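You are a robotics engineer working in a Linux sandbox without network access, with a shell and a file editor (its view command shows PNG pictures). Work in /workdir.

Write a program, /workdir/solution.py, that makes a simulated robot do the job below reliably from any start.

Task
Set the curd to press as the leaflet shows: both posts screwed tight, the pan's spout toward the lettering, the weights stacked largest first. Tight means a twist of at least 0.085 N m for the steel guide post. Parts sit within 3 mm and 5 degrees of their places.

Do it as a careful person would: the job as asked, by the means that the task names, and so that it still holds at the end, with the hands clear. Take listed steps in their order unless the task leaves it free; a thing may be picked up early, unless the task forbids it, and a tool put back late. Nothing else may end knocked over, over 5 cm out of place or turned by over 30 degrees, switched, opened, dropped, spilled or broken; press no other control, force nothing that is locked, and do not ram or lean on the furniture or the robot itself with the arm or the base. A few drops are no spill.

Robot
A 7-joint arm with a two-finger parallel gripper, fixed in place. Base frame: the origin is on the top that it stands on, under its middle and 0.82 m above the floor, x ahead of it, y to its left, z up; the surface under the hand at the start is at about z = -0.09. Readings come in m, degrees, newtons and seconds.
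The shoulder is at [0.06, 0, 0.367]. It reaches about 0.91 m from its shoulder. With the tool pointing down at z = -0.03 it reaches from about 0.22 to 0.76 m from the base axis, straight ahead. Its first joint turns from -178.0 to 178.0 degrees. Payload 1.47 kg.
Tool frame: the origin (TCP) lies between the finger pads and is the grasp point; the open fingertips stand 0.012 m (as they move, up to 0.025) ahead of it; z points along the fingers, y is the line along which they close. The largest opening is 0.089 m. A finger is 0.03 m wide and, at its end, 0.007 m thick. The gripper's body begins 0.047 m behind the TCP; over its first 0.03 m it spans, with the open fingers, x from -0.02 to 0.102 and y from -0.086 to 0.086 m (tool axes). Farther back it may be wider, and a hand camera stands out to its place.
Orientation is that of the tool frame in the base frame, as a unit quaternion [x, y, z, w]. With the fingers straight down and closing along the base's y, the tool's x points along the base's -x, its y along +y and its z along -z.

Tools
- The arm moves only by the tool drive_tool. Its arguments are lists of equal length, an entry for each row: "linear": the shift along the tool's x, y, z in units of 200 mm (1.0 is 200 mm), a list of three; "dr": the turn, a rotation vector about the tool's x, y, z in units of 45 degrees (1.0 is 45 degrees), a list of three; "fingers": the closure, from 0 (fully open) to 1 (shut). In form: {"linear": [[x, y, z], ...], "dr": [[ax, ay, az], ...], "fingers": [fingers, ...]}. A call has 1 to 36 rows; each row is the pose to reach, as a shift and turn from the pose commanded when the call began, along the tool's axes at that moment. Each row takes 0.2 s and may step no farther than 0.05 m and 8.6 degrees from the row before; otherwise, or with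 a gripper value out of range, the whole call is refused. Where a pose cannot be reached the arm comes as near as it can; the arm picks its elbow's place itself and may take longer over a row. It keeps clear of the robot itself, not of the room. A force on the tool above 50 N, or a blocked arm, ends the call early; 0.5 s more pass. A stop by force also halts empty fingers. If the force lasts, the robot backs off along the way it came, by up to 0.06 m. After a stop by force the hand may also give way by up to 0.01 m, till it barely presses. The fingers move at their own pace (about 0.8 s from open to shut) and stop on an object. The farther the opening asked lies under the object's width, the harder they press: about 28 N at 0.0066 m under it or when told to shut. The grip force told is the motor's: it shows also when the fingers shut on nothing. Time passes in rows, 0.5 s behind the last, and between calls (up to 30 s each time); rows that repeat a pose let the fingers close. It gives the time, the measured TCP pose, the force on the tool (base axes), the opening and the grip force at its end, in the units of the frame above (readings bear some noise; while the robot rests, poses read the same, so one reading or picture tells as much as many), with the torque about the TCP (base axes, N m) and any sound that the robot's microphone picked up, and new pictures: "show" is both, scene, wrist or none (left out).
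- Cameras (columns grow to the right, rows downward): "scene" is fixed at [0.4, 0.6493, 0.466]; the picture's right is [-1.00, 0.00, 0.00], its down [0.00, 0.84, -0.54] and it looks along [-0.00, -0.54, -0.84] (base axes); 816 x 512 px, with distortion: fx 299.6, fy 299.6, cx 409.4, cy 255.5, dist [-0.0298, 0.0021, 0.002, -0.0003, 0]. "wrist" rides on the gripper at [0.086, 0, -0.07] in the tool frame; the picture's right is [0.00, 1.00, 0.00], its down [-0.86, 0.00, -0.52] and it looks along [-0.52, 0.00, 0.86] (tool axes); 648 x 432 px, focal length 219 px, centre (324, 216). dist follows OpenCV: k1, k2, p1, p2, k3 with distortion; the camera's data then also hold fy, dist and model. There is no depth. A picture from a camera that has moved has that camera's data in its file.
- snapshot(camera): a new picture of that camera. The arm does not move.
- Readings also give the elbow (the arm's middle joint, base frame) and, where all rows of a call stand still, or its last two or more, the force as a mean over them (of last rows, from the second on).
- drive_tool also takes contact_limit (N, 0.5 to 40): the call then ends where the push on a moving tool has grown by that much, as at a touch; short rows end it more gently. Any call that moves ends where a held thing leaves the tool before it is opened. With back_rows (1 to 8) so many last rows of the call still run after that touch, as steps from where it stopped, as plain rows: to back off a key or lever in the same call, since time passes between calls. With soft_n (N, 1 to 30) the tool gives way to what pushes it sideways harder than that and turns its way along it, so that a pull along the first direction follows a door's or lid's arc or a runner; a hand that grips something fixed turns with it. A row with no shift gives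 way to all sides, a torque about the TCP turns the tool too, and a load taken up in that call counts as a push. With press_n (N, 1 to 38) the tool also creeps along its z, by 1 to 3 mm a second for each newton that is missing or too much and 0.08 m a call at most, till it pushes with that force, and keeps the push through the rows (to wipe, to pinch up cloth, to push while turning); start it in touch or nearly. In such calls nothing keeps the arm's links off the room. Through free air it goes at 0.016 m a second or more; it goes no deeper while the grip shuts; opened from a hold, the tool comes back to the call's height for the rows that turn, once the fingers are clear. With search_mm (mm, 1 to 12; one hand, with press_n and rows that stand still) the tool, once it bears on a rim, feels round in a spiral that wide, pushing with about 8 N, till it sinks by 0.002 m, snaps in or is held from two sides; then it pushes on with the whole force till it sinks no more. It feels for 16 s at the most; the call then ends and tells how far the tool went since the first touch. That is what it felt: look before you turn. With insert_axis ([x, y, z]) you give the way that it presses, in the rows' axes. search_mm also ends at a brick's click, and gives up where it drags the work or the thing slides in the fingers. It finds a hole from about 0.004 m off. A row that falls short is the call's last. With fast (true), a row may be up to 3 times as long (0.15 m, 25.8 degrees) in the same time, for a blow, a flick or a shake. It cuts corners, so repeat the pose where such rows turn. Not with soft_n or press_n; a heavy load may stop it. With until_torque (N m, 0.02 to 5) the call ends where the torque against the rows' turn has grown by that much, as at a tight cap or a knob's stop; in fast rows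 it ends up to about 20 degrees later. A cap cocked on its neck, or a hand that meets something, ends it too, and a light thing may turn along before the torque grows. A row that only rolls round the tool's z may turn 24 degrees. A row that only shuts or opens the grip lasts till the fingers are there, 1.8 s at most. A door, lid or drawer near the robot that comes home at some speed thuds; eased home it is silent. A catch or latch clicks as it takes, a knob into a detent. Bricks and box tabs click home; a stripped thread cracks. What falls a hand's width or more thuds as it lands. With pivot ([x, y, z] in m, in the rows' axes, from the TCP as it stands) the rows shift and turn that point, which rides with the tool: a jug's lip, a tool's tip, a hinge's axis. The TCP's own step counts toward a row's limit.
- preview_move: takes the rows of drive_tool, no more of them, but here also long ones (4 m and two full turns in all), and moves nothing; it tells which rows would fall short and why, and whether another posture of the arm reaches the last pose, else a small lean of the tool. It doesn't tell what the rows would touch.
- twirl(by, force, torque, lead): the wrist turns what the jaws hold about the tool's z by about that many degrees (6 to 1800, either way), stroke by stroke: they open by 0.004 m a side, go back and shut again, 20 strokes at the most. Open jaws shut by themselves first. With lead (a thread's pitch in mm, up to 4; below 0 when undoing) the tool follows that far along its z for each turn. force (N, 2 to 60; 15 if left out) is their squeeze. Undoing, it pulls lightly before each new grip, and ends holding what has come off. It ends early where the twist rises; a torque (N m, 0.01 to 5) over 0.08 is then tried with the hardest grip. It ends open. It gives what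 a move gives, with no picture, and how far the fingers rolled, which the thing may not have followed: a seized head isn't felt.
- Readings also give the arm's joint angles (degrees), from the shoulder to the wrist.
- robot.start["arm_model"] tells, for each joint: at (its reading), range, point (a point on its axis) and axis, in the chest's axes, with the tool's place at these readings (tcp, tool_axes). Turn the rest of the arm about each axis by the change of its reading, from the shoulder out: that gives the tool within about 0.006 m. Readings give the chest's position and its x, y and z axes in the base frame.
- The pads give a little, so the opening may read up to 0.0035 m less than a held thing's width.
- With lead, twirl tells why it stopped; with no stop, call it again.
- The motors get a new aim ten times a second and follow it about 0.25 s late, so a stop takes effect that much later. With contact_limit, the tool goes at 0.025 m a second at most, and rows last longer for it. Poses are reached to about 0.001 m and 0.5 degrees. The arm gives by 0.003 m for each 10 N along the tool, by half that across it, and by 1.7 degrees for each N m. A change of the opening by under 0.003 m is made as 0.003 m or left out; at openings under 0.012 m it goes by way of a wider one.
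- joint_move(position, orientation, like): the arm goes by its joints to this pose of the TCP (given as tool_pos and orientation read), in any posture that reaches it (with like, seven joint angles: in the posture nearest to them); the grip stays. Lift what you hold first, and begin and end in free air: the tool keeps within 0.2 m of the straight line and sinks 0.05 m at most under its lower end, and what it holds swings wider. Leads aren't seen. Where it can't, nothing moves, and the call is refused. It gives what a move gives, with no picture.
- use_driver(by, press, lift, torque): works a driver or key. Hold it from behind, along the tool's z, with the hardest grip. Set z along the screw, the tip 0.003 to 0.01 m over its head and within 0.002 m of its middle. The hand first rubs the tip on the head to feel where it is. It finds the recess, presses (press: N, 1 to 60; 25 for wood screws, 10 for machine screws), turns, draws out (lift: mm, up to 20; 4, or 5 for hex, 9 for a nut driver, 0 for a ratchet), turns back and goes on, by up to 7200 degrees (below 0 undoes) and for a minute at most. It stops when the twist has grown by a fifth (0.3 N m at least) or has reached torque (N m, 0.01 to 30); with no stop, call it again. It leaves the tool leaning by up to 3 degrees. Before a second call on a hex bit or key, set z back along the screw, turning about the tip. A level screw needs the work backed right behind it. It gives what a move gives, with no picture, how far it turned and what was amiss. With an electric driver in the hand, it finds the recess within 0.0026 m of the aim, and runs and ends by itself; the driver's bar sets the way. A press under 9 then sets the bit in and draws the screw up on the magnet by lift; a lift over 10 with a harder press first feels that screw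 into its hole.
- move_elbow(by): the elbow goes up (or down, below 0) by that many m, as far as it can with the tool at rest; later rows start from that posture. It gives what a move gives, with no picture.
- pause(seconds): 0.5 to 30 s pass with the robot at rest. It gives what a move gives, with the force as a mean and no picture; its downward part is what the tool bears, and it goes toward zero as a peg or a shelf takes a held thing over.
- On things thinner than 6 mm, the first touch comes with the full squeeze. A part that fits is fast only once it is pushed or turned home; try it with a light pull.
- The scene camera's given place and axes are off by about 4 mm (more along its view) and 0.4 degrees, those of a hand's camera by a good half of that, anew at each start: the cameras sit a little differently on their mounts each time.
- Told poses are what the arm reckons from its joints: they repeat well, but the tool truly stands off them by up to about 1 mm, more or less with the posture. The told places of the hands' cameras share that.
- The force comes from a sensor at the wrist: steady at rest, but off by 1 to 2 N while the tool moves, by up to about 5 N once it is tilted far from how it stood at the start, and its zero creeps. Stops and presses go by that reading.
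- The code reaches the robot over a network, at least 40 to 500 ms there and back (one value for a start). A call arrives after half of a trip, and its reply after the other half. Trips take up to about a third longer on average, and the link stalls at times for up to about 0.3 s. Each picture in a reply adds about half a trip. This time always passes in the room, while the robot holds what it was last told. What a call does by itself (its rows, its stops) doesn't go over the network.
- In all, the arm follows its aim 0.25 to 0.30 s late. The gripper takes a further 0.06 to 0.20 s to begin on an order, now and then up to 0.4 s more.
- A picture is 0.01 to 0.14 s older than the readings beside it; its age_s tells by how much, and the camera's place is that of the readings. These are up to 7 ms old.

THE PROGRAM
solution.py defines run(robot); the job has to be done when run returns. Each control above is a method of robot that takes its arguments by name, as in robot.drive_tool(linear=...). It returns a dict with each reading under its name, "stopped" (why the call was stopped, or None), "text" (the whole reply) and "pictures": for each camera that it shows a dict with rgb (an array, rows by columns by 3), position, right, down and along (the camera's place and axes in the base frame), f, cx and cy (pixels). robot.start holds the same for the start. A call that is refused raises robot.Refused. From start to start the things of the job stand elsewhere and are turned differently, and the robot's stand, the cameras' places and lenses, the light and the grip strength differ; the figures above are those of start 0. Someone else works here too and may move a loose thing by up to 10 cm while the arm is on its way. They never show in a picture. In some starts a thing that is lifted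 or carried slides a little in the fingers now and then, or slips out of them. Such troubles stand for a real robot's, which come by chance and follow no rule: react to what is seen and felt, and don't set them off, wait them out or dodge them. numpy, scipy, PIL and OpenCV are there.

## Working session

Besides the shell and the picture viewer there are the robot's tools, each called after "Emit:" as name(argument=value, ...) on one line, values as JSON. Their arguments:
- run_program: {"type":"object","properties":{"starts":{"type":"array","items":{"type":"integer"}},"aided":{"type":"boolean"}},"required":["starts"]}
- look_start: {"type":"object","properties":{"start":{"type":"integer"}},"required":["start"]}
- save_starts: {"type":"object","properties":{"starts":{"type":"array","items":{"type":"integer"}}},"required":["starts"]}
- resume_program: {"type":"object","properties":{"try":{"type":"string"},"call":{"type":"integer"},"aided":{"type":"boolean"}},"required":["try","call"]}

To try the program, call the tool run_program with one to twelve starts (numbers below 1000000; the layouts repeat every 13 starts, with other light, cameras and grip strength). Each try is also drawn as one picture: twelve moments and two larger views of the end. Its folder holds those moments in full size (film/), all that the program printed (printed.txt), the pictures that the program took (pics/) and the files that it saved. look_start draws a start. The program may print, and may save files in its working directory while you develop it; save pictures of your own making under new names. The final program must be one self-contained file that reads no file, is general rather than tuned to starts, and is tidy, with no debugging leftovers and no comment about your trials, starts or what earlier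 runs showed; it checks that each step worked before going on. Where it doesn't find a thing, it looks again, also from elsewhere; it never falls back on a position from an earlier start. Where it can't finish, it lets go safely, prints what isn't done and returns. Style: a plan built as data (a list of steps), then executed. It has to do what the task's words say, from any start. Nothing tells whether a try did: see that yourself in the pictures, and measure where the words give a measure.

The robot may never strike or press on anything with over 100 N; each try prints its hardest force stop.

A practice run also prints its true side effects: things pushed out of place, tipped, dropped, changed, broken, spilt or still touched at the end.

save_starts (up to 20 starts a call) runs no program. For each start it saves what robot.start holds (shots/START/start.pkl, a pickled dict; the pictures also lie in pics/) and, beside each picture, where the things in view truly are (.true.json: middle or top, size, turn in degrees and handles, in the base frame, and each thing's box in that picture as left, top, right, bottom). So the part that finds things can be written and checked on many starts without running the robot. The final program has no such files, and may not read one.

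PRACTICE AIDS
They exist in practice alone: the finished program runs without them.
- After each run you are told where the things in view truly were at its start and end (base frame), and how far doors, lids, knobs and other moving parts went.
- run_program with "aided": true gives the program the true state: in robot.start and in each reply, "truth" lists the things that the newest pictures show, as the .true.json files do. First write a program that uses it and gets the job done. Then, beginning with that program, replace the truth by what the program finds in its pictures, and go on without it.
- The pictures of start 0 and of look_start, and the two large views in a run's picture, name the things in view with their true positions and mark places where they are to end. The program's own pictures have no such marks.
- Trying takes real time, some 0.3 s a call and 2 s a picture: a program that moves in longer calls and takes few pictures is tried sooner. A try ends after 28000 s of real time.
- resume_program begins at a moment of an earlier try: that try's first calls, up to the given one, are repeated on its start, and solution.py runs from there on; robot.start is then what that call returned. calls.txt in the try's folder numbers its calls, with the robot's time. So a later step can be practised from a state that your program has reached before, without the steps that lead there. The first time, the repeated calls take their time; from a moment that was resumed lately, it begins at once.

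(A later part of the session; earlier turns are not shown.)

View /workdir/pics/m0.png

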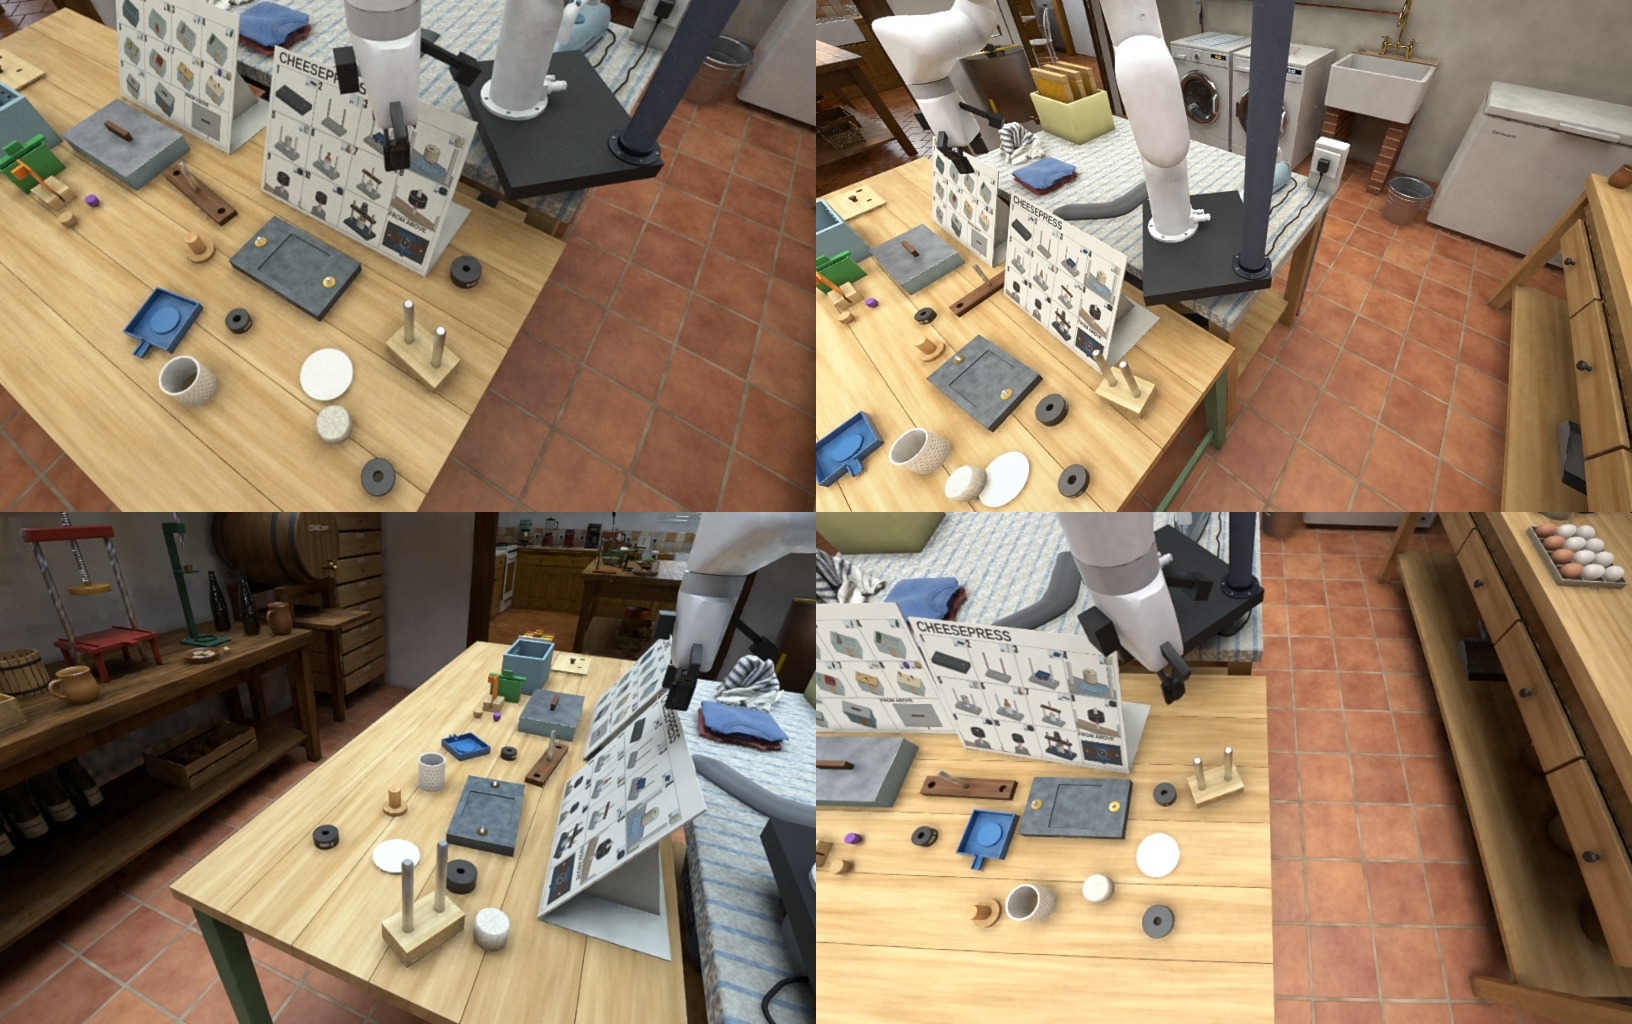

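View /workdir/pics/m1.png

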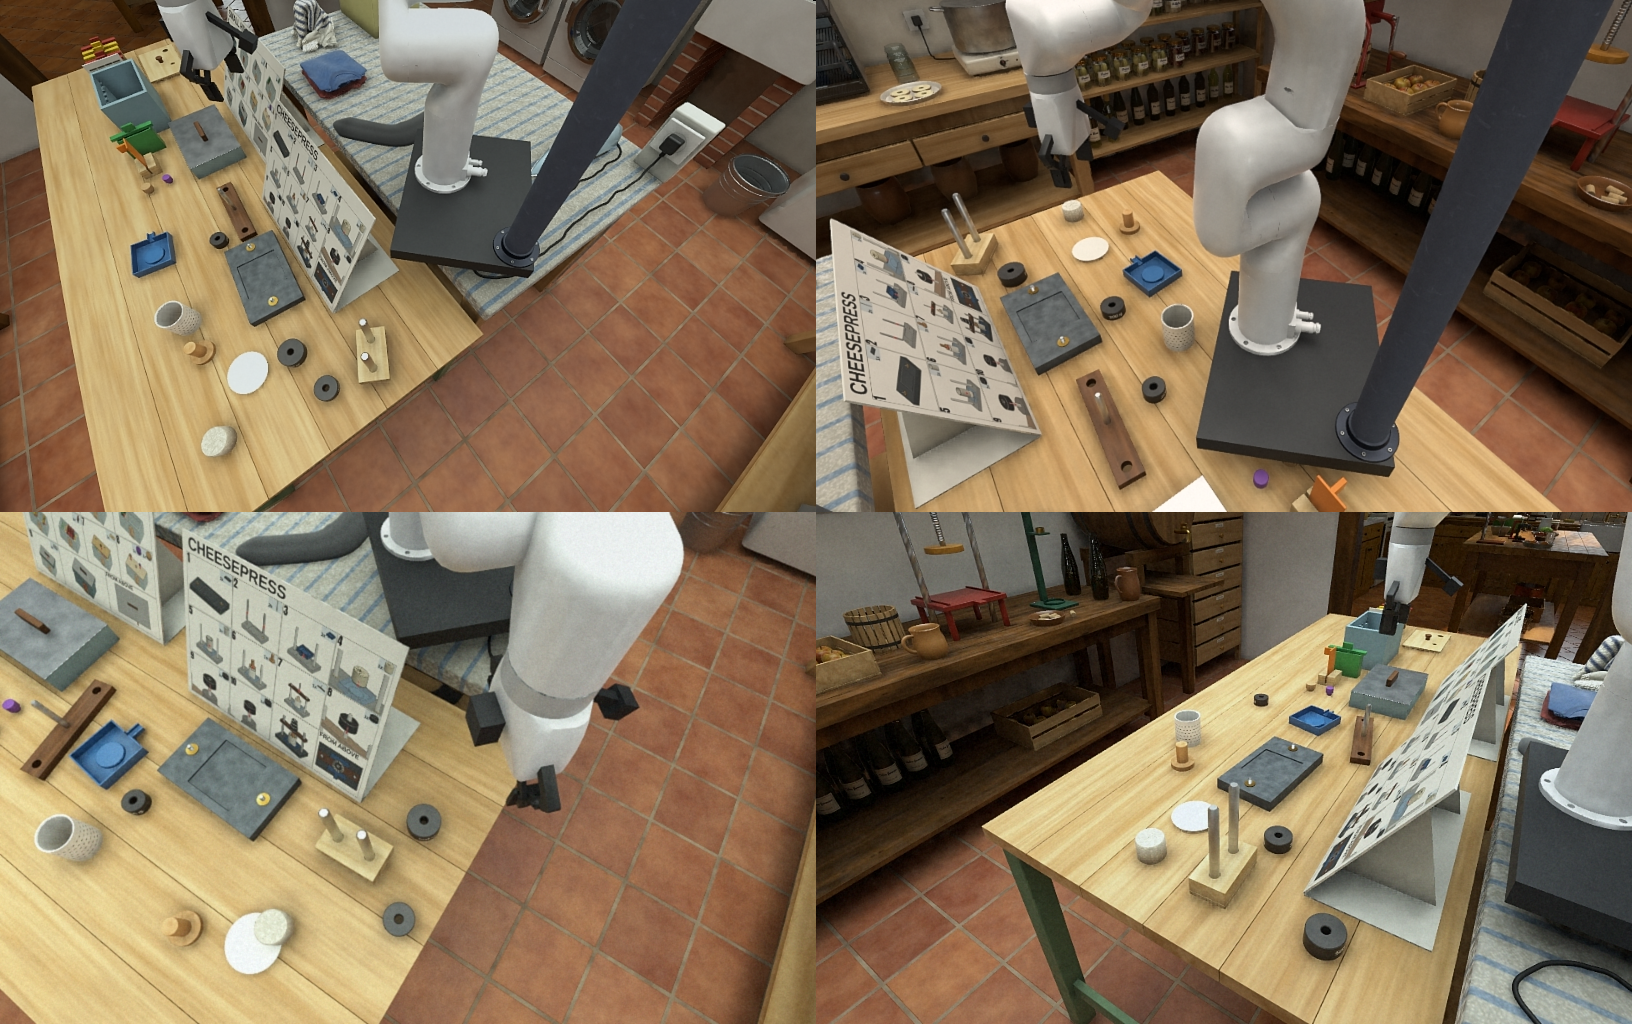

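View /workdir/pics/m2.png

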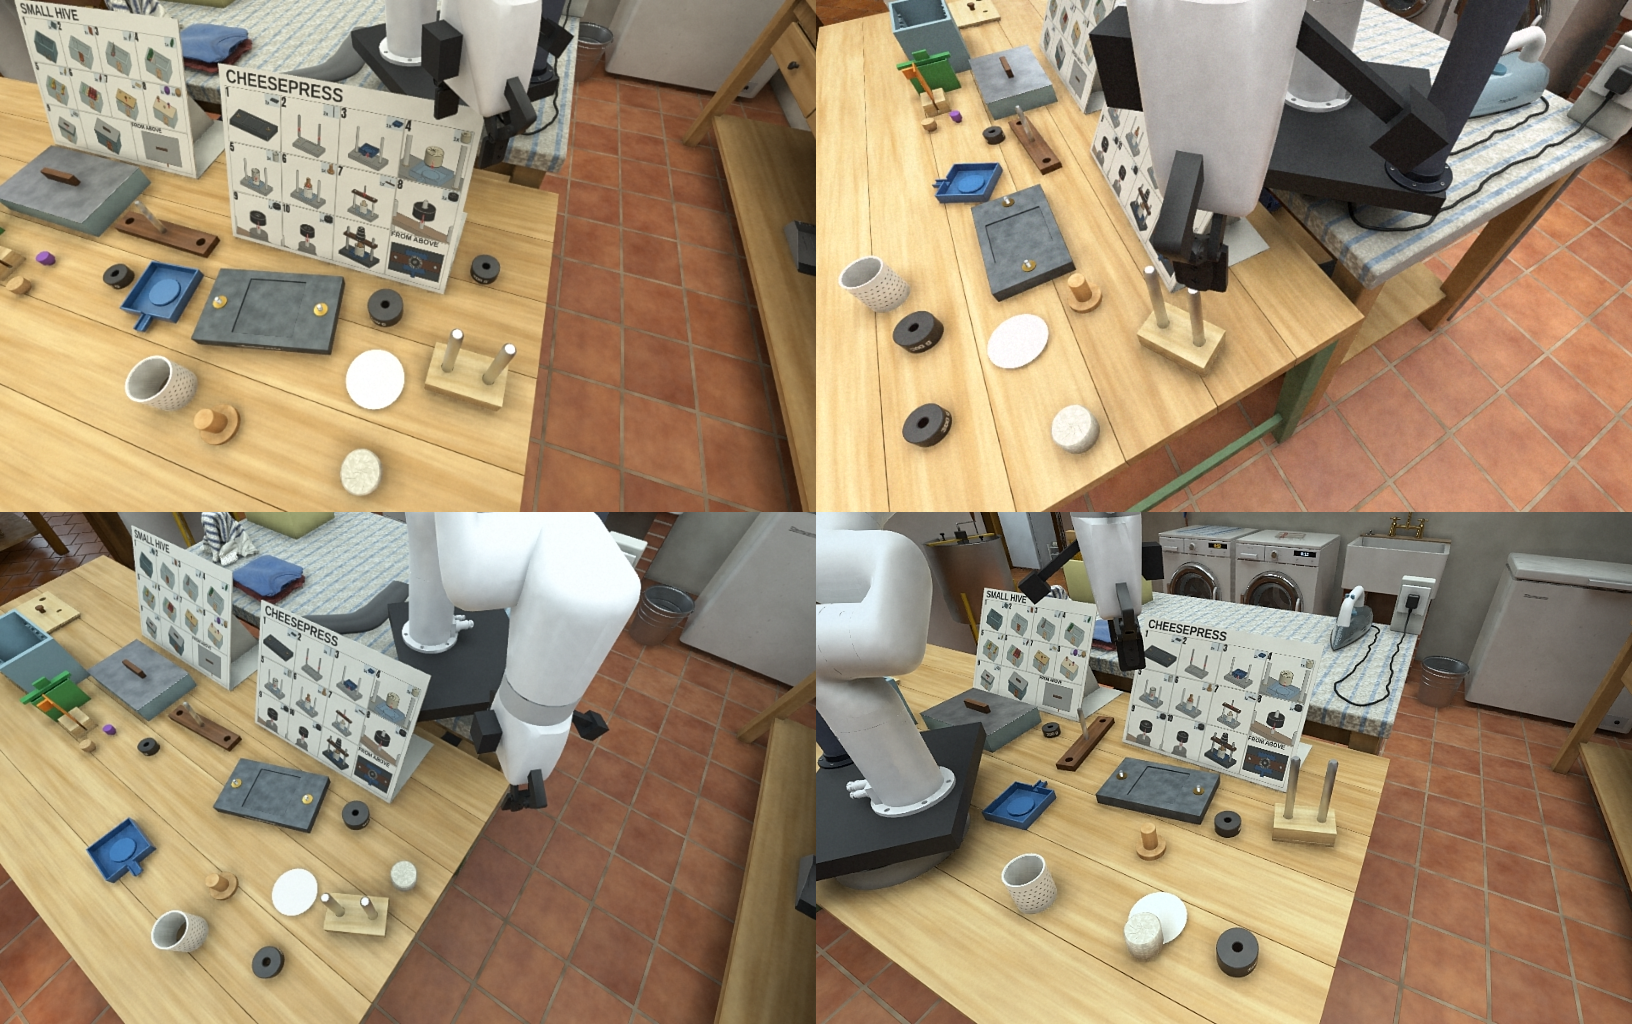

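Emit:
look_start(start=12)

```text
time: 0.0
tool_pos: [0.444, -0.1317, 0.3569]
orientation: [-0.001, 1.0, 0.0, 0.0]
force: [0.0, 0.0, 0.0]
ft_torque: [0.0, 0.0, 0.0]
width: 0.0889
grasp_force: 0.1
joint angles: [-105.3, -48.5, 65.0, 122.5, 42.9, 84.9, 124.8]
elbow: [0.16, 0.185, 0.5782]
chest position: [0.0001, -0.0001, 0.367]
chest axes: [[1.0, 0.0004, 0.0], [-0.0004, 1.0, 0.0], [0.0, 0.0, 1.0]]
pictures: runs/002_start12/pics/000_scene.png, runs/002_start12/pics/000_wrist.png
```

```bash
cd /workdir; python3 -c "
import cv2,numpy as np
a=cv2.imread('shots/9/pics/000_scene.png')[55:305,205:495]
cv2.imwrite('pics/l.png',cv2.resize(a,None,fx=4.5,fy=4.5,interpolation=cv2.INTER_CUBIC))
ims=[cv2.imread(f'shots/{i}/pics/000_wrist.png') for i in range(1,13)]
cv2.imwrite('pics/w.png',cv2.resize(np.vstack([np.hstack(ims[3*k:3*k+3]) for k in range(4)]),None,fx=0.85,fy=0.85,interpolation=cv2.INTER_AREA))
"
```

```text
(no output)
```

View /workdir/pics/l.png

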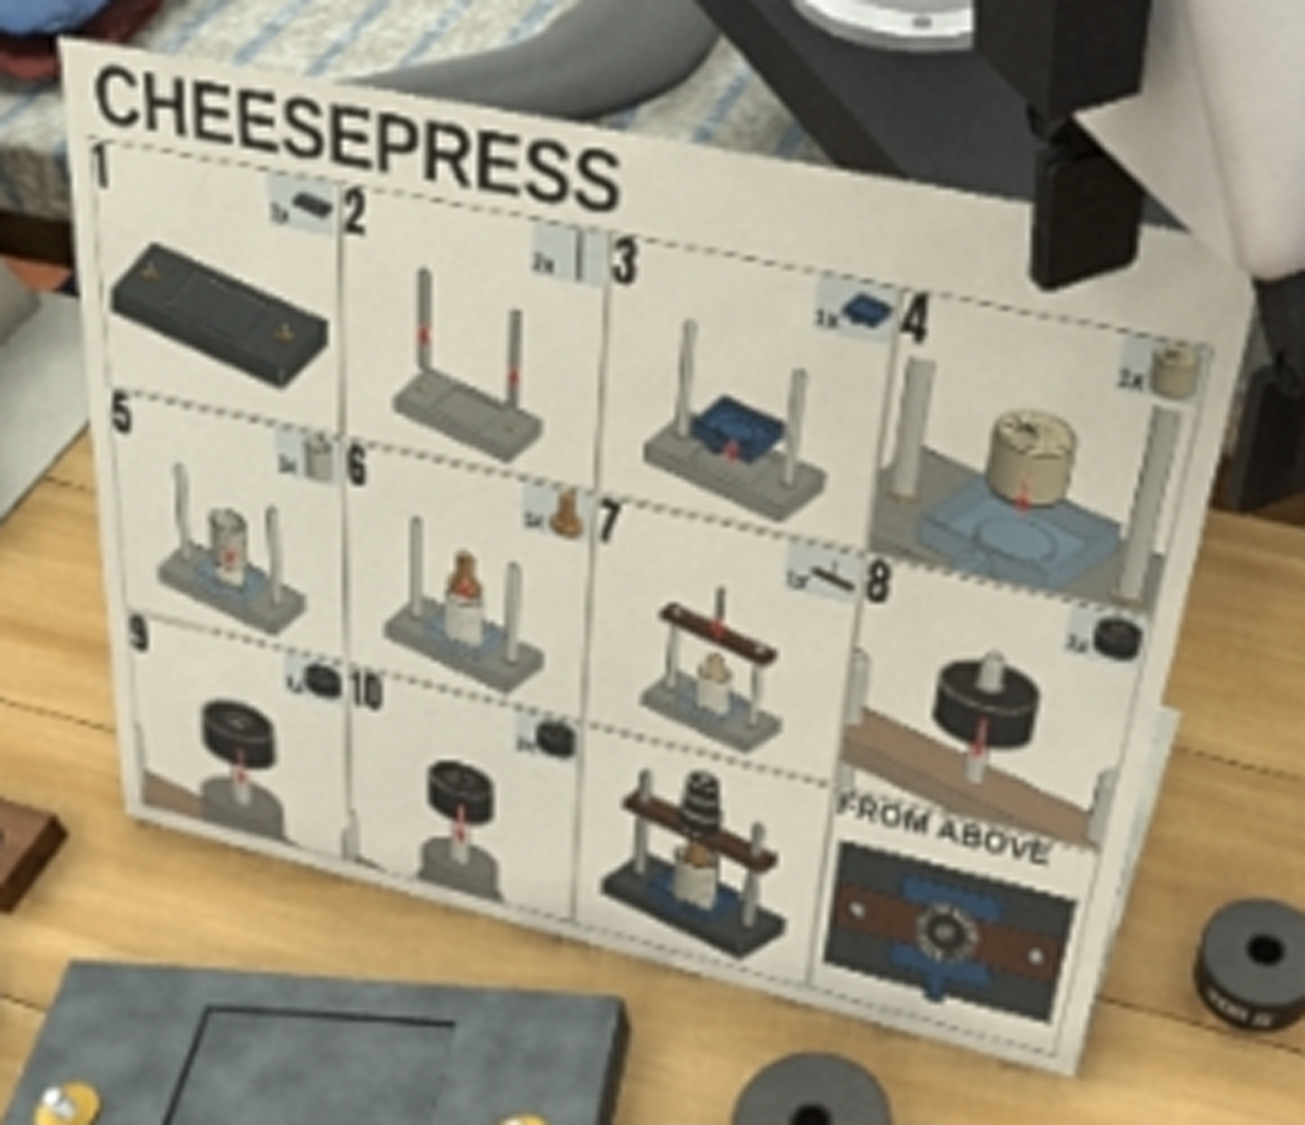

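View /workdir/pics/w.png

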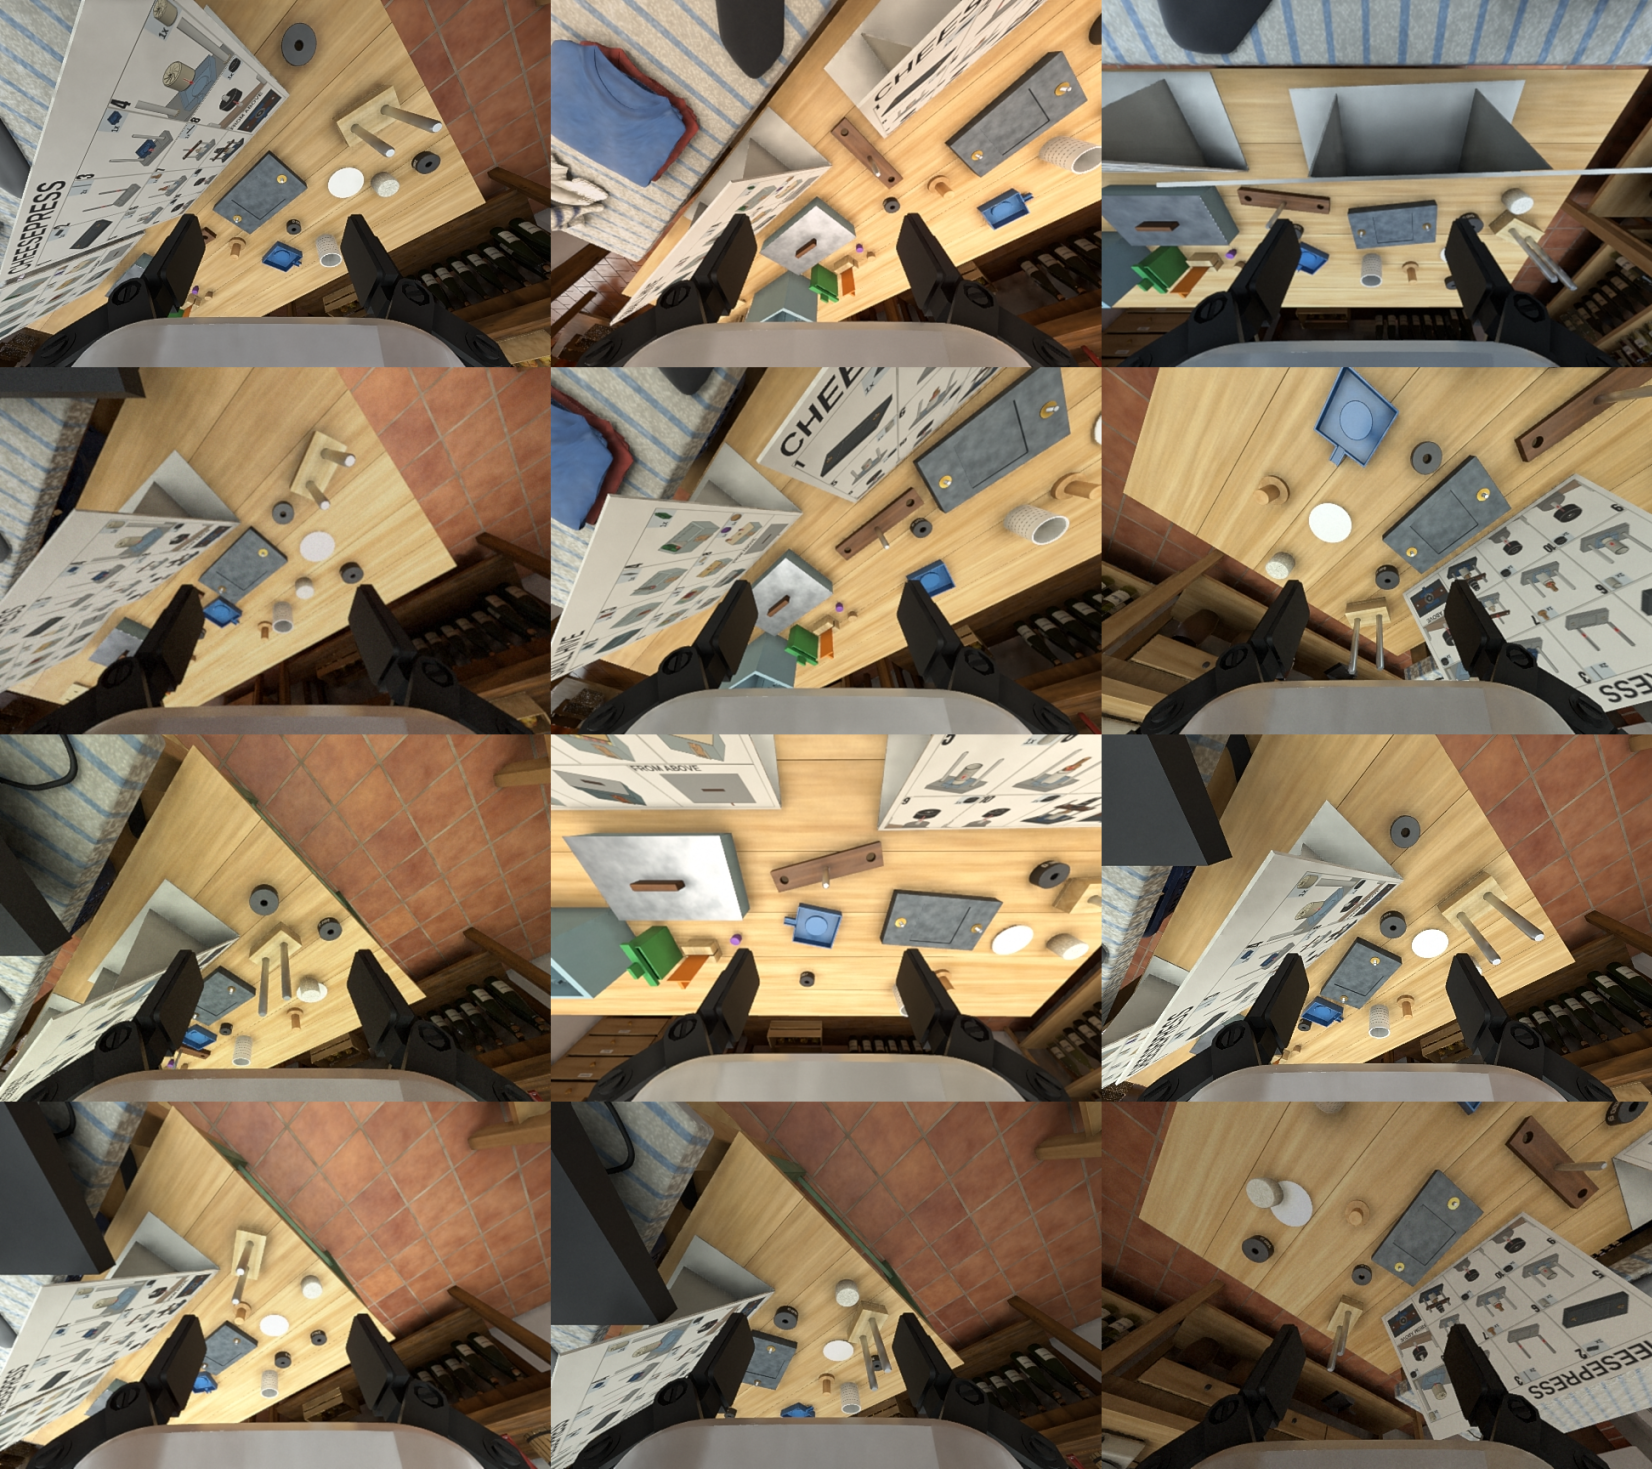

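View /workdir/runs/002_start12/pics/000_scene.png

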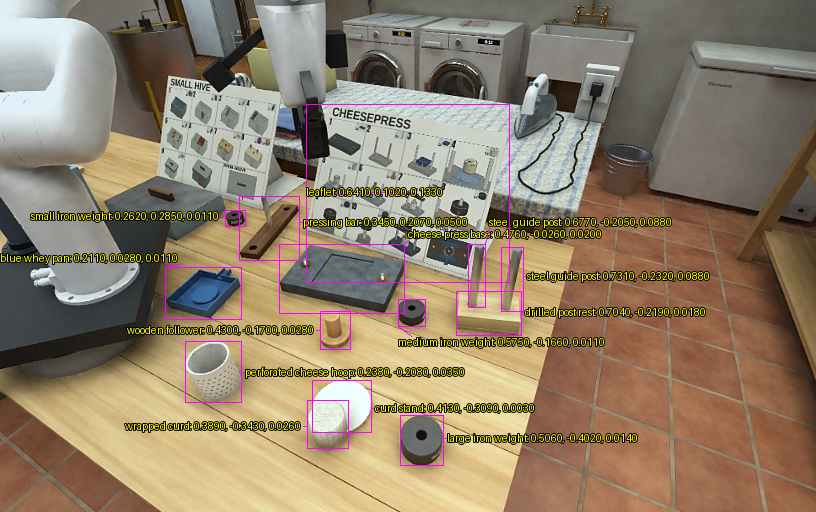

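```bash
cd /workdir; ls runs runs/*; python3 -c "
import pickle,json,numpy as np
for i in [1,6,12]:
    s=pickle.load(open(f'shots/{i}/start.pkl','rb'))
    print(s['arm_model'])
    print({k:v for k,v in s['wrist'].items() if k!='rgb'})
"
```

```text
runs:
002_start12

runs/002_start12:
pics
{'at': [47.4, -17.4, -8.88, 148.91, -3.55, 48.37, -138.76], 'range': [[-175.0, 175.0], [-116.0, 118.0], [-175.0, 175.0], [-3.0, 181.0], [-175.0, 175.0], [-95.0, 178.0], [-175.0, 175.0]], 'point': [[0.06, 0.0, 0.0], [0.06, 0.0, 0.0], [0.0007, -0.0645, 0.2796], [0.0402, -0.0335, 0.2951], [0.2743, 0.1656, 0.1253], [0.2743, 0.1656, 0.1253], [0.3314, 0.2157, 0.0283]], 'axis': [[0.0, 0.0, 1.0], [-0.7361, 0.6769, 0.0], [-0.2024, -0.2201, 0.9542], [-0.6276, 0.7772, 0.0461], [0.5615, 0.4929, -0.6647], [-0.6598, 0.7514, -0.0001], [-0.0002, -0.0004, -1.0]], 'slides': [False, False, False, False, False, False, False], 'tcp': [0.3313, 0.2156, -0.1215], 'tool_axes': [[-1.0, -0.0008, 0.0002], [-0.0008, 1.0, -0.0004], [-0.0002, -0.0004, -1.0]]}Traceback (most recent call last):
  File "<string>", line 6, in <module>
    print({k:v for k,v in s['wrist'].items() if k!='rgb'})
                          ~^^^^^^^^^
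KeyError: 'wrist'
```

```bash
mkdir -p /workdir/dev && cd /workdir
cat > dev/base.py <<'EOF'
import numpy as np, cv2, pickle, json, time
from scipy.spatial.transform import Rotation as Rot
def unit(v):
    v=np.asarray(v,float); return v/np.linalg.norm(v)
def rotv(v): return Rot.from_rotvec(v).as_matrix()
def down(yaw,tilt=0.0):
    """tool pointing down, its x (camera side) along yaw; tilt>0 swings the fingers toward the camera side"""
    c,s=np.cos(yaw),np.sin(yaw)
    R=np.array([[c,s,0],[s,-c,0],[0,0,-1.]])
    return R@rotv([0,tilt,0])
class Arm:
    def __init__(s,start):
        m=start['arm_model']; s.q0=np.radians(m['at']); s.lim=np.radians(m['range'])
        C=np.array(start['chest axes']).T; o=np.array(start['chest position'])
        s.P=np.array(m['point'])@C.T+o; s.A=np.array([unit(a) for a in m['axis']])@C.T
        s.tcp=C@np.array(m['tcp'])+o; s.R=C@np.array(m['tool_axes']).T
    def fk(s,q):
        R=np.eye(3); t=np.zeros(3); P=[];A=[]
        for i in range(7):
            P.append(R@s.P[i]+t); A.append(R@s.A[i])
            Q=cv2.Rodrigues(s.A[i]*(q[i]-s.q0[i]))[0]
            t=t+R@(s.P[i]-Q@s.P[i]); R=R@Q
        return R@s.tcp+t,R@s.R,np.array(P),np.array(A)
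    def ik(s,p,R,q=None):
        if q is None:
            az=np.arctan2(p[1],p[0]-0.06); yaw=np.arctan2(R[1,0],R[0,0])
            q=np.array([az,0.5,0,1.6,0,1.0,(az-yaw+np.pi)%(2*np.pi)-np.pi])
        q=q.copy()
        for it in range(60):
            t,Rt,P,A=s.fk(q)
            e=np.r_[p-t,0.3*cv2.Rodrigues(R@Rt.T)[0].ravel()]
            if np.linalg.norm(e)<1e-5: break
            J=np.vstack([np.cross(A,t-P).T,0.3*A.T]); J[:,2]*=0.02
            d=J.T@np.linalg.solve(J@J.T+1e-4*np.eye(6),e); d[2]*=0.02
            d*=min(1,0.3/np.abs(d).max())
            q=np.clip(q+d,s.lim[:,0],s.lim[:,1])
        return q,np.linalg.norm(e)
class Bot:
    def __init__(s,robot):
        s.r=robot; s.last=robot.start; s.arm=Arm(robot.start); s.f=0.0; s.sync(); s.log=[]
    def pose(s):
        return np.array(s.last['tool_pos']),Rot.from_quat(s.last['orientation']).as_matrix()
    def sync(s): s.p,s.R=s.pose()
    def rep(s,tag):
        p,R=s.pose(); L=s.last
        print(f"{tag}: t={L['time']:.1f} p={np.round(p,4)} dp={np.round((p-s.p)*1000,1)} dr={np.round(np.degrees(Rot.from_matrix(R@s.R.T).as_rotvec()),2)} F={L['force']} T={L['ft_torque']} w={L['width']} g={L['grasp_force']} q={L['joint angles']} stop={L['stopped']}")
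    def jm(s,p,R):
        q,e=s.arm.ik(np.array(p,float),R)
        try:
            s.last=s.r.joint_move(position=list(map(float,p)),orientation=Rot.from_matrix(R).as_quat().tolist(),like=np.degrees(q).tolist())
        except s.r.Refused as ex:
            print('refused',ex,np.degrees(q).round(),e); return False
        s.p,s.R=np.array(p,float),R; s.rep('jm'); return True
    def go(s,p=None,R=None,f=None,step=0.04,hold=0,tag='go',**kw):
        p=s.p if p is None else np.array(p,float); R=s.R if R is None else R
        if f is not None: s.f=f
        d=s.R.T@(p-s.p); w=Rot.from_matrix(s.R.T@R).as_rotvec()
        n=int(max(1,np.ceil(np.linalg.norm(d)/step),np.ceil(np.degrees(np.linalg.norm(w))/8)))
        ks=[(i+1)/n for i in range(n)]+[1]*hold
        s.last=s.r.drive_tool(linear=[(d*k/0.2).tolist() for k in ks],dr=[(np.degrees(w)*k/45).tolist() for k in ks],fingers=[s.f]*len(ks),**kw)
        s.p,s.R=p,R; s.rep(tag)
        if s.last['stopped']: print('   ',s.last['text'].replace('\n',' | ')[:400]); s.sync()
        return s.last
    def snap(s,cam='wrist',tag=''):
        r=s.r.snapshot(camera=cam); pic=r['pictures'][cam]
        s.log.append(dict(tag=tag,cam=cam,pic=pic,last={k:v for k,v in s.last.items() if k!='pictures'},truth=r.get('truth')))
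        return pic
    def save(s): pickle.dump(s.log,open('log.pkl','wb'))
def things(reply):
    T=reply['truth']
    if isinstance(T,dict): T=T.get('things',T)
    return T
EOF
cat > dev/e1.py <<'EOF'
def run(robot):
    b=Bot(robot)
    print(str(robot.start['truth'])[:600])
    T={t['name']:t for t in things(robot.start) if 'size' in t}
    # gripper seen from the scene camera
    b.go(b.p+[0,0,0.06])
    b.jm([0.35,0.40,0.20],down(0.9))
    for y in (0,90,180,-90):
        b.jm([0.35,0.40,0.16],down(np.radians(y))); b.snap('scene',f'g{y}')
    b.jm([0.35,0.40,0.16],down(np.radians(90)))
    b.go(f=1.0,hold=4); b.snap('scene','closed'); b.snap('wrist','closed')
    for f in (0.8,0.6,0.4,0.2,0.0):
        b.go(f=f,hold=3); b.snap('wrist',f'f{f}')
    for name,h in (('cheese press base',0.10),('blue whey pan',0.08),('perforated cheese hoop',0.12),('wooden follower',0.10),('pressing bar',0.14),('large iron weight',0.08),('wrapped curd',0.09)):
        c=np.array(T[name]['centre']); az=np.arctan2(c[1],c[0]-0.06)
        u=np.array([np.cos(az),np.sin(az),0]); p=c-0.05*u; p[2]=-0.09+h
        b.go([b.p[0],b.p[1],0.15]); b.go([p[0],p[1],0.15],down(az)); b.go(p); b.snap('wrist',name)
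        if name=='cheese press base':
            b.go(p+0.10*u); b.snap('wrist',name+' front'); b.go(p+0.09*u-[0,0,0.05]); b.snap('wrist',name+' front low')
    b.go([b.p[0],b.p[1],0.2])
    b.save()
EOF
cat dev/base.py dev/e1.py > solution.py; python3 -c "
import sys; sys.path.insert(0,'dev')
from base import *
s=pickle.load(open('shots/9/start.pkl','rb')); a=Arm(s)
p,R,P,A=a.fk(np.zeros(7)); np.set_printoptions(precision=4,suppress=True); print(p,R,P,A,sep='\n')
for y in (0,90,180,-90):
    q,e=a.ik(np.array([0.35,0.4,0.16]),down(np.radians(y))); print(np.degrees(q),e)
"
```

```text
[-0.0408  0.      1.2493]
[[-1.     -0.0001  0.0001]
 [ 0.0001 -1.     -0.0001]
 [ 0.0001 -0.0001  1.    ]]
[[ 0.06    0.0001  0.367 ]
 [ 0.06    0.0001  0.367 ]
 [ 0.06    0.0001  0.66  ]
 [ 0.1125  0.0001  0.66  ]
 [ 0.0351  0.      1.0026]
 [ 0.0351  0.      1.0026]
 [-0.0409  0.0001  1.0995]]
[[ 0.      0.      1.    ]
 [ 0.      1.      0.    ]
 [ 0.      0.      1.    ]
 [ 0.      1.      0.    ]
 [-0.     -0.      1.    ]
 [ 0.0002  1.      0.0001]
 [ 0.0001 -0.0001  1.    ]]
[ 54.0536  18.9203   0.     122.7062   0.0073  38.3701  54.0503] 1.5221637432508635e-07
[ 54.0569  18.9134   0.     122.7167   0.0071  38.3665 -35.9462] 1.524319131031684e-07
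[  54.0516   18.909     0.      122.7235    0.0071   38.364  -125.9514] 1.5257061308565313e-07
[ 54.0483  18.9159   0.     122.7129   0.0073  38.3676 144.0451] 1.523550246243626e-07
```

Emit:
save_starts(starts=[13,14,15,16,17,18,19,20,21,22,23,24,25])

```text
shots/13: start.pkl, pics/000_scene.true.json, pics/000_wrist.true.json
shots/14: start.pkl, pics/000_scene.true.json, pics/000_wrist.true.json
shots/15: start.pkl, pics/000_scene.true.json, pics/000_wrist.true.json
shots/16: start.pkl, pics/000_scene.true.json, pics/000_wrist.true.json
shots/17: start.pkl, pics/000_scene.true.json, pics/000_wrist.true.json
shots/18: start.pkl, pics/000_scene.true.json, pics/000_wrist.true.json
shots/19: start.pkl, pics/000_scene.true.json, pics/000_wrist.true.json
shots/20: start.pkl, pics/000_scene.true.json, pics/000_wrist.true.json
shots/21: start.pkl, pics/000_scene.true.json, pics/000_wrist.true.json
shots/22: start.pkl, pics/000_scene.true.json, pics/000_wrist.true.json
shots/23: start.pkl, pics/000_scene.true.json, pics/000_wrist.true.json
shots/24: start.pkl, pics/000_scene.true.json, pics/000_wrist.true.json
shots/25: start.pkl, pics/000_scene.true.json, pics/000_wrist.true.json
```

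```bash
cd /workdir; python3 -c "
import pickle,json,numpy as np
for i in range(13):
    d=[]
    for j in (i,i+13):
        s=pickle.load(open(f'shots/{j}/start.pkl','rb'))
        t=json.load(open(f'shots/{j}/pics/000_scene.true.json'))['things']
        d.append((s['tool_pos'],[x['centre'] for x in t[:9]],s['pictures']['scene']['position'].round(2).tolist(),s['pictures']['scene']['f'],s['pictures']['wrist']['f']))
    print(i,np.abs(np.array(d[0][1])-d[1][1]).max().round(3),d[0][0],d[1][0],d[0][2:],d[1][2:])
"
```

```text
0 0.0 [0.5224, 0.1113, 0.2421] [0.3493, 0.3096, 0.2435] ([0.4, 0.65, 0.47], 299.6, 219.4) ([0.4, 0.65, 0.63], 299.6, 219.4)
1 0.0 [0.3313, 0.2156, 0.2454] [0.3933, 0.1232, 0.2093] ([0.4, 0.65, 0.63], 431.1, 219.4) ([0.05, 0.5, 0.47], 333.2, 219.4)
2 0.0 [0.5119, -0.1522, 0.2591] [0.3679, 0.3272, 0.2022] ([0.05, 0.65, 0.63], 321.1, 219.4) ([0.4, 0.65, 0.63], 400.1, 219.4)
3 0.0 [0.2856, -0.2551, 0.2208] [0.3711, -0.2855, 0.2012] ([0.4, 0.5, 0.47], 421.0, 219.4) ([0.05, 0.5, 0.63], 349.8, 219.4)
4 0.0 [0.2585, 0.3576, 0.2627] [0.2803, 0.2821, 0.217] ([0.4, 0.65, 0.63], 337.6, 219.4) ([0.05, 0.65, 0.63], 369.8, 219.4)
5 0.0 [0.5318, -0.0493, 0.2405] [0.5385, 0.3476, 0.1667] ([0.05, 0.5, 0.63], 312.2, 219.4) ([0.05, 0.5, 0.63], 435.4, 219.4)
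6 0.0 [0.4357, -0.156, 0.2943] [0.2534, -0.2577, 0.3088] ([0.05, 0.5, 0.71], 434.9, 219.4) ([0.05, 0.5, 0.71], 351.3, 219.4)
7 0.0 [0.0721, 0.4835, 0.1971] [0.1532, 0.3869, 0.2177] ([0.22, 0.65, 0.63], 430.3, 219.4) ([0.05, 0.65, 0.47], 361.9, 219.4)
8 0.0 [0.4252, -0.3128, 0.2032] [0.5268, -0.0876, 0.2601] ([0.22, 0.65, 0.47], 440.4, 219.4) ([0.05, 0.5, 0.63], 333.1, 219.4)
9 0.0 [0.1784, 0.3716, 0.2022] [0.2434, 0.4681, 0.1765] ([0.4, 0.65, 0.47], 354.2, 219.4) ([0.4, 0.65, 0.47], 354.6, 219.4)
10 0.0 [0.0962, 0.4698, 0.2699] [0.0795, 0.4857, 0.1608] ([0.05, 0.65, 0.47], 403.9, 219.4) ([0.4, 0.5, 0.63], 299.6, 219.4)
11 0.0 [0.0532, 0.4285, 0.2085] [0.3208, 0.3256, 0.2358] ([0.22, 0.65, 0.63], 350.1, 219.4) ([0.22, 0.65, 0.63], 378.5, 219.4)
12 0.0 [0.444, -0.1317, 0.3569] [0.4334, -0.1617, 0.3083] ([0.4, -0.65, 0.55], 397.8, 219.4) ([0.22, 0.5, 0.55], 383.4, 219.4)
```

Emit:
run_program(starts=[9], aided=true)

```text
start 9: the program ran to its end; ended at 91 s after 57 calls; force stops 0; side effects: none; picture: runs/004_start9/film.png
truly, at the start (base frame, m): cheese press base middle [0.487, 0.322, -0.07], turned 148.0 degrees; blue whey pan middle [0.658, 0.208, -0.079], turned 142.0 degrees; wrapped curd middle [0.445, 0.605, -0.07], turned -7.0 degrees; perforated cheese hoop middle [0.656, 0.378, -0.055], turned 149.0 degrees; wooden follower middle [0.604, 0.459, -0.062], turned -122.0 degrees; pressing bar middle [0.631, 0.065, -0.04], turned 135.0 degrees; large iron weight middle [0.318, 0.407, -0.076], turned 128.0 degrees; medium iron weight middle [0.129, 0.419, -0.079], turned 125.0 degrees; small iron weight middle [0.72, 0.129, -0.079], turned 140.0 degrees; steel guide post middle [0.281, 0.542, -0.002], turned 136.0 degrees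; steel guide post middle [0.238, 0.584, -0.002], turned 136.0 degrees; leaflet middle [0.299, 0.21, 0.043], turned 135.0 degrees; drilled post rest middle [0.26, 0.563, -0.072], turned 136.0 degrees; curd stand middle [0.38, 0.501, -0.087], turned 135.0 degrees
truly, at the end (base frame, m): cheese press base middle [0.487, 0.322, -0.07], turned 148.0 degrees; blue whey pan middle [0.658, 0.208, -0.079], turned 142.0 degrees; wrapped curd middle [0.445, 0.605, -0.07], turned -7.0 degrees; perforated cheese hoop middle [0.656, 0.378, -0.055], turned 149.0 degrees; wooden follower middle [0.604, 0.459, -0.062], turned -122.0 degrees; pressing bar middle [0.631, 0.065, -0.04], turned 135.0 degrees; large iron weight middle [0.318, 0.407, -0.076], turned 128.0 degrees; medium iron weight middle [0.129, 0.419, -0.079], turned 125.0 degrees; small iron weight middle [0.72, 0.129, -0.079], turned 140.0 degrees; steel guide post middle [0.281, 0.542, -0.002], turned 136.0 degrees; steel guide post middle [0.238, 0.584, -0.002], turned 136.0 degrees; curd stand middle [0.38, 0.501, -0.087], turned 135.0 degrees; drilled post rest middle [0.26, 0.563, -0.072], turned 136.0 degrees; leaflet middle [0.299, 0.21, 0.043], turned 135.0 degrees
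.5, -8.0, 73.2, 10.0, 45.8, -5.3] stop=None
go: t=63.4 p=[0.6134 0.3511 0.1509] dp=[-0.4 -0.1  0.9] dr=[ 0.14 -0.08  0.03] F=[0.1, -0.1, -0.6] T=[0.01, 0.03, 0.0] w=0.0888 g=0.1 q=[38.5, 48.1, -8.8, 76.3, 8.0, 56.1, -4.4] stop=None
go: t=65.7 p=[0.5664 0.4269 0.1502] dp=[0.6 0.1 0.2] dr=[ 0.08 -0.22 -0.17] F=[0.1, -0.1, -0.1] T=[0.01, 0.02, 0.0] w=0.0888 g=0.0 q=[45.7, 49.6, -8.3, 73.7, 7.5, 57.0, -3.8] stop=None
go: t=68.1 p=[0.5659 0.4281 0.0115] dp=[0.1 1.3 1.5] dr=[ 0.04 -0.11 -0.02] F=[0.0, 0.2, 0.0] T=[-0.02, 0.0, 0.01] w=0.0888 g=0.2 q=[44.4, 65.3, -6.2, 69.3, 7.9, 45.7, -3.8] stop=None
go: t=70.9 p=[0.566  0.4267 0.1494] dp=[ 0.2 -0.1 -0.6] dr=[ 0.04 -0.11 -0.02] F=[0.0, 0.1, 0.0] T=[-0.02, 0.01, 0.0] w=0.0888 g=0.0 q=[44.6, 49.5, -6.7, 73.8, 6.1, 57.0, -3.1] stop=None
go: t=73.8 p=[0.5808 0.0594 0.149 ] dp=[-0.5  0.1 -1. ] dr=[ 0.12 -0.11  0.04] F=[0.2, 0.2, 0.0] T=[-0.03, 0.04, 0.01] w=0.0888 g=0.0 q=[26.3, 26.4, -20.8, 115.5, 14.2, 40.4, -10.0] stop=None
go: t=76.0 p=[0.5815 0.0596 0.0505] dp=[0.2 0.3 0.5] dr=[ 0.01 -0.11  0.04] F=[0.1, -0.1, -0.1] T=[0.01, 0.02, 0.01] w=0.0888 g=0.0 q=[22.0, 39.4, -15.0, 113.9, 19.7, 29.0, -13.7] stop=None
go: t=77.9 p=[0.581  0.0598 0.1505] dp=[-0.3  0.5  0.5] dr=[-0.11 -0.12  0.16] F=[0.1, -0.2, -0.3] T=[0.02, 0.02, -0.01] w=0.0888 g=0.1 q=[27.1, 26.4, -21.6, 115.5, 14.5, 40.6, -10.1] stop=None
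go: t=80.9 p=[0.2911 0.3643 0.15  ] dp=[-0.1 -0.5  0. ] dr=[-0.26 -0.01  0.01] F=[0.1, 0.3, -0.1] T=[-0.03, 0.03, 0.01] w=0.0888 g=0.1 q=[56.9, 10.9, 0.8, 136.7, -0.7, 32.6, 0.6] stop=None
go: t=82.5 p=[ 0.2918  0.3658 -0.009 ] dp=[0.6 1.  1. ] dr=[-0.1  -0.06  0.01] F=[0.0, 0.2, 0.0] T=[-0.02, -0.01, 0.0] w=0.0888 g=0.1 q=[58.4, 38.7, -0.5, 131.7, 1.2, 9.7, -0.8] stop=None
go: t=84.8 p=[0.291  0.3642 0.1511] dp=[-0.2 -0.6  1.1] dr=[-0.1  -0.06  0.01] F=[0.0, -0.1, -0.2] T=[0.01, 0.01, 0.01] w=0.0888 g=0.0 q=[58.2, 10.7, -0.5, 136.8, -0.1, 32.6, 0.1] stop=None
go: t=86.8 p=[0.4182 0.5629 0.1507] dp=[0.  0.1 0.7] dr=[-0.31  0.09  0.11] F=[0.5, 0.2, -0.1] T=[-0.02, 0.06, 0.0] w=0.0888 g=0.0 q=[58.2, 50.8, -0.9, 70.9, 0.7, 58.6, -0.4] stop=None
go: t=88.6 p=[4.180e-01 5.629e-01 1.000e-04] dp=[-0.2  0.1  0.1] dr=[-0.1  -0.06  0.11] F=[0.0, 0.0, -0.3] T=[0.01, 0.0, 0.01] w=0.0888 g=0.0 q=[57.7, 67.9, -0.2, 66.0, 0.1, 46.3, 0.0] stop=None
go: t=90.9 p=[0.4184 0.5622 0.2002] dp=[ 0.2 -0.6  0.2] dr=[-0.1  -0.06  0.11] F=[-0.3, 0.2, -0.6] T=[-0.04, -0.04, 0.0] w=0.0888 g=0.1 q=[57.1, 46.9, 0.6, 69.4, -0.6, 63.9, 0.3] stop=None
```

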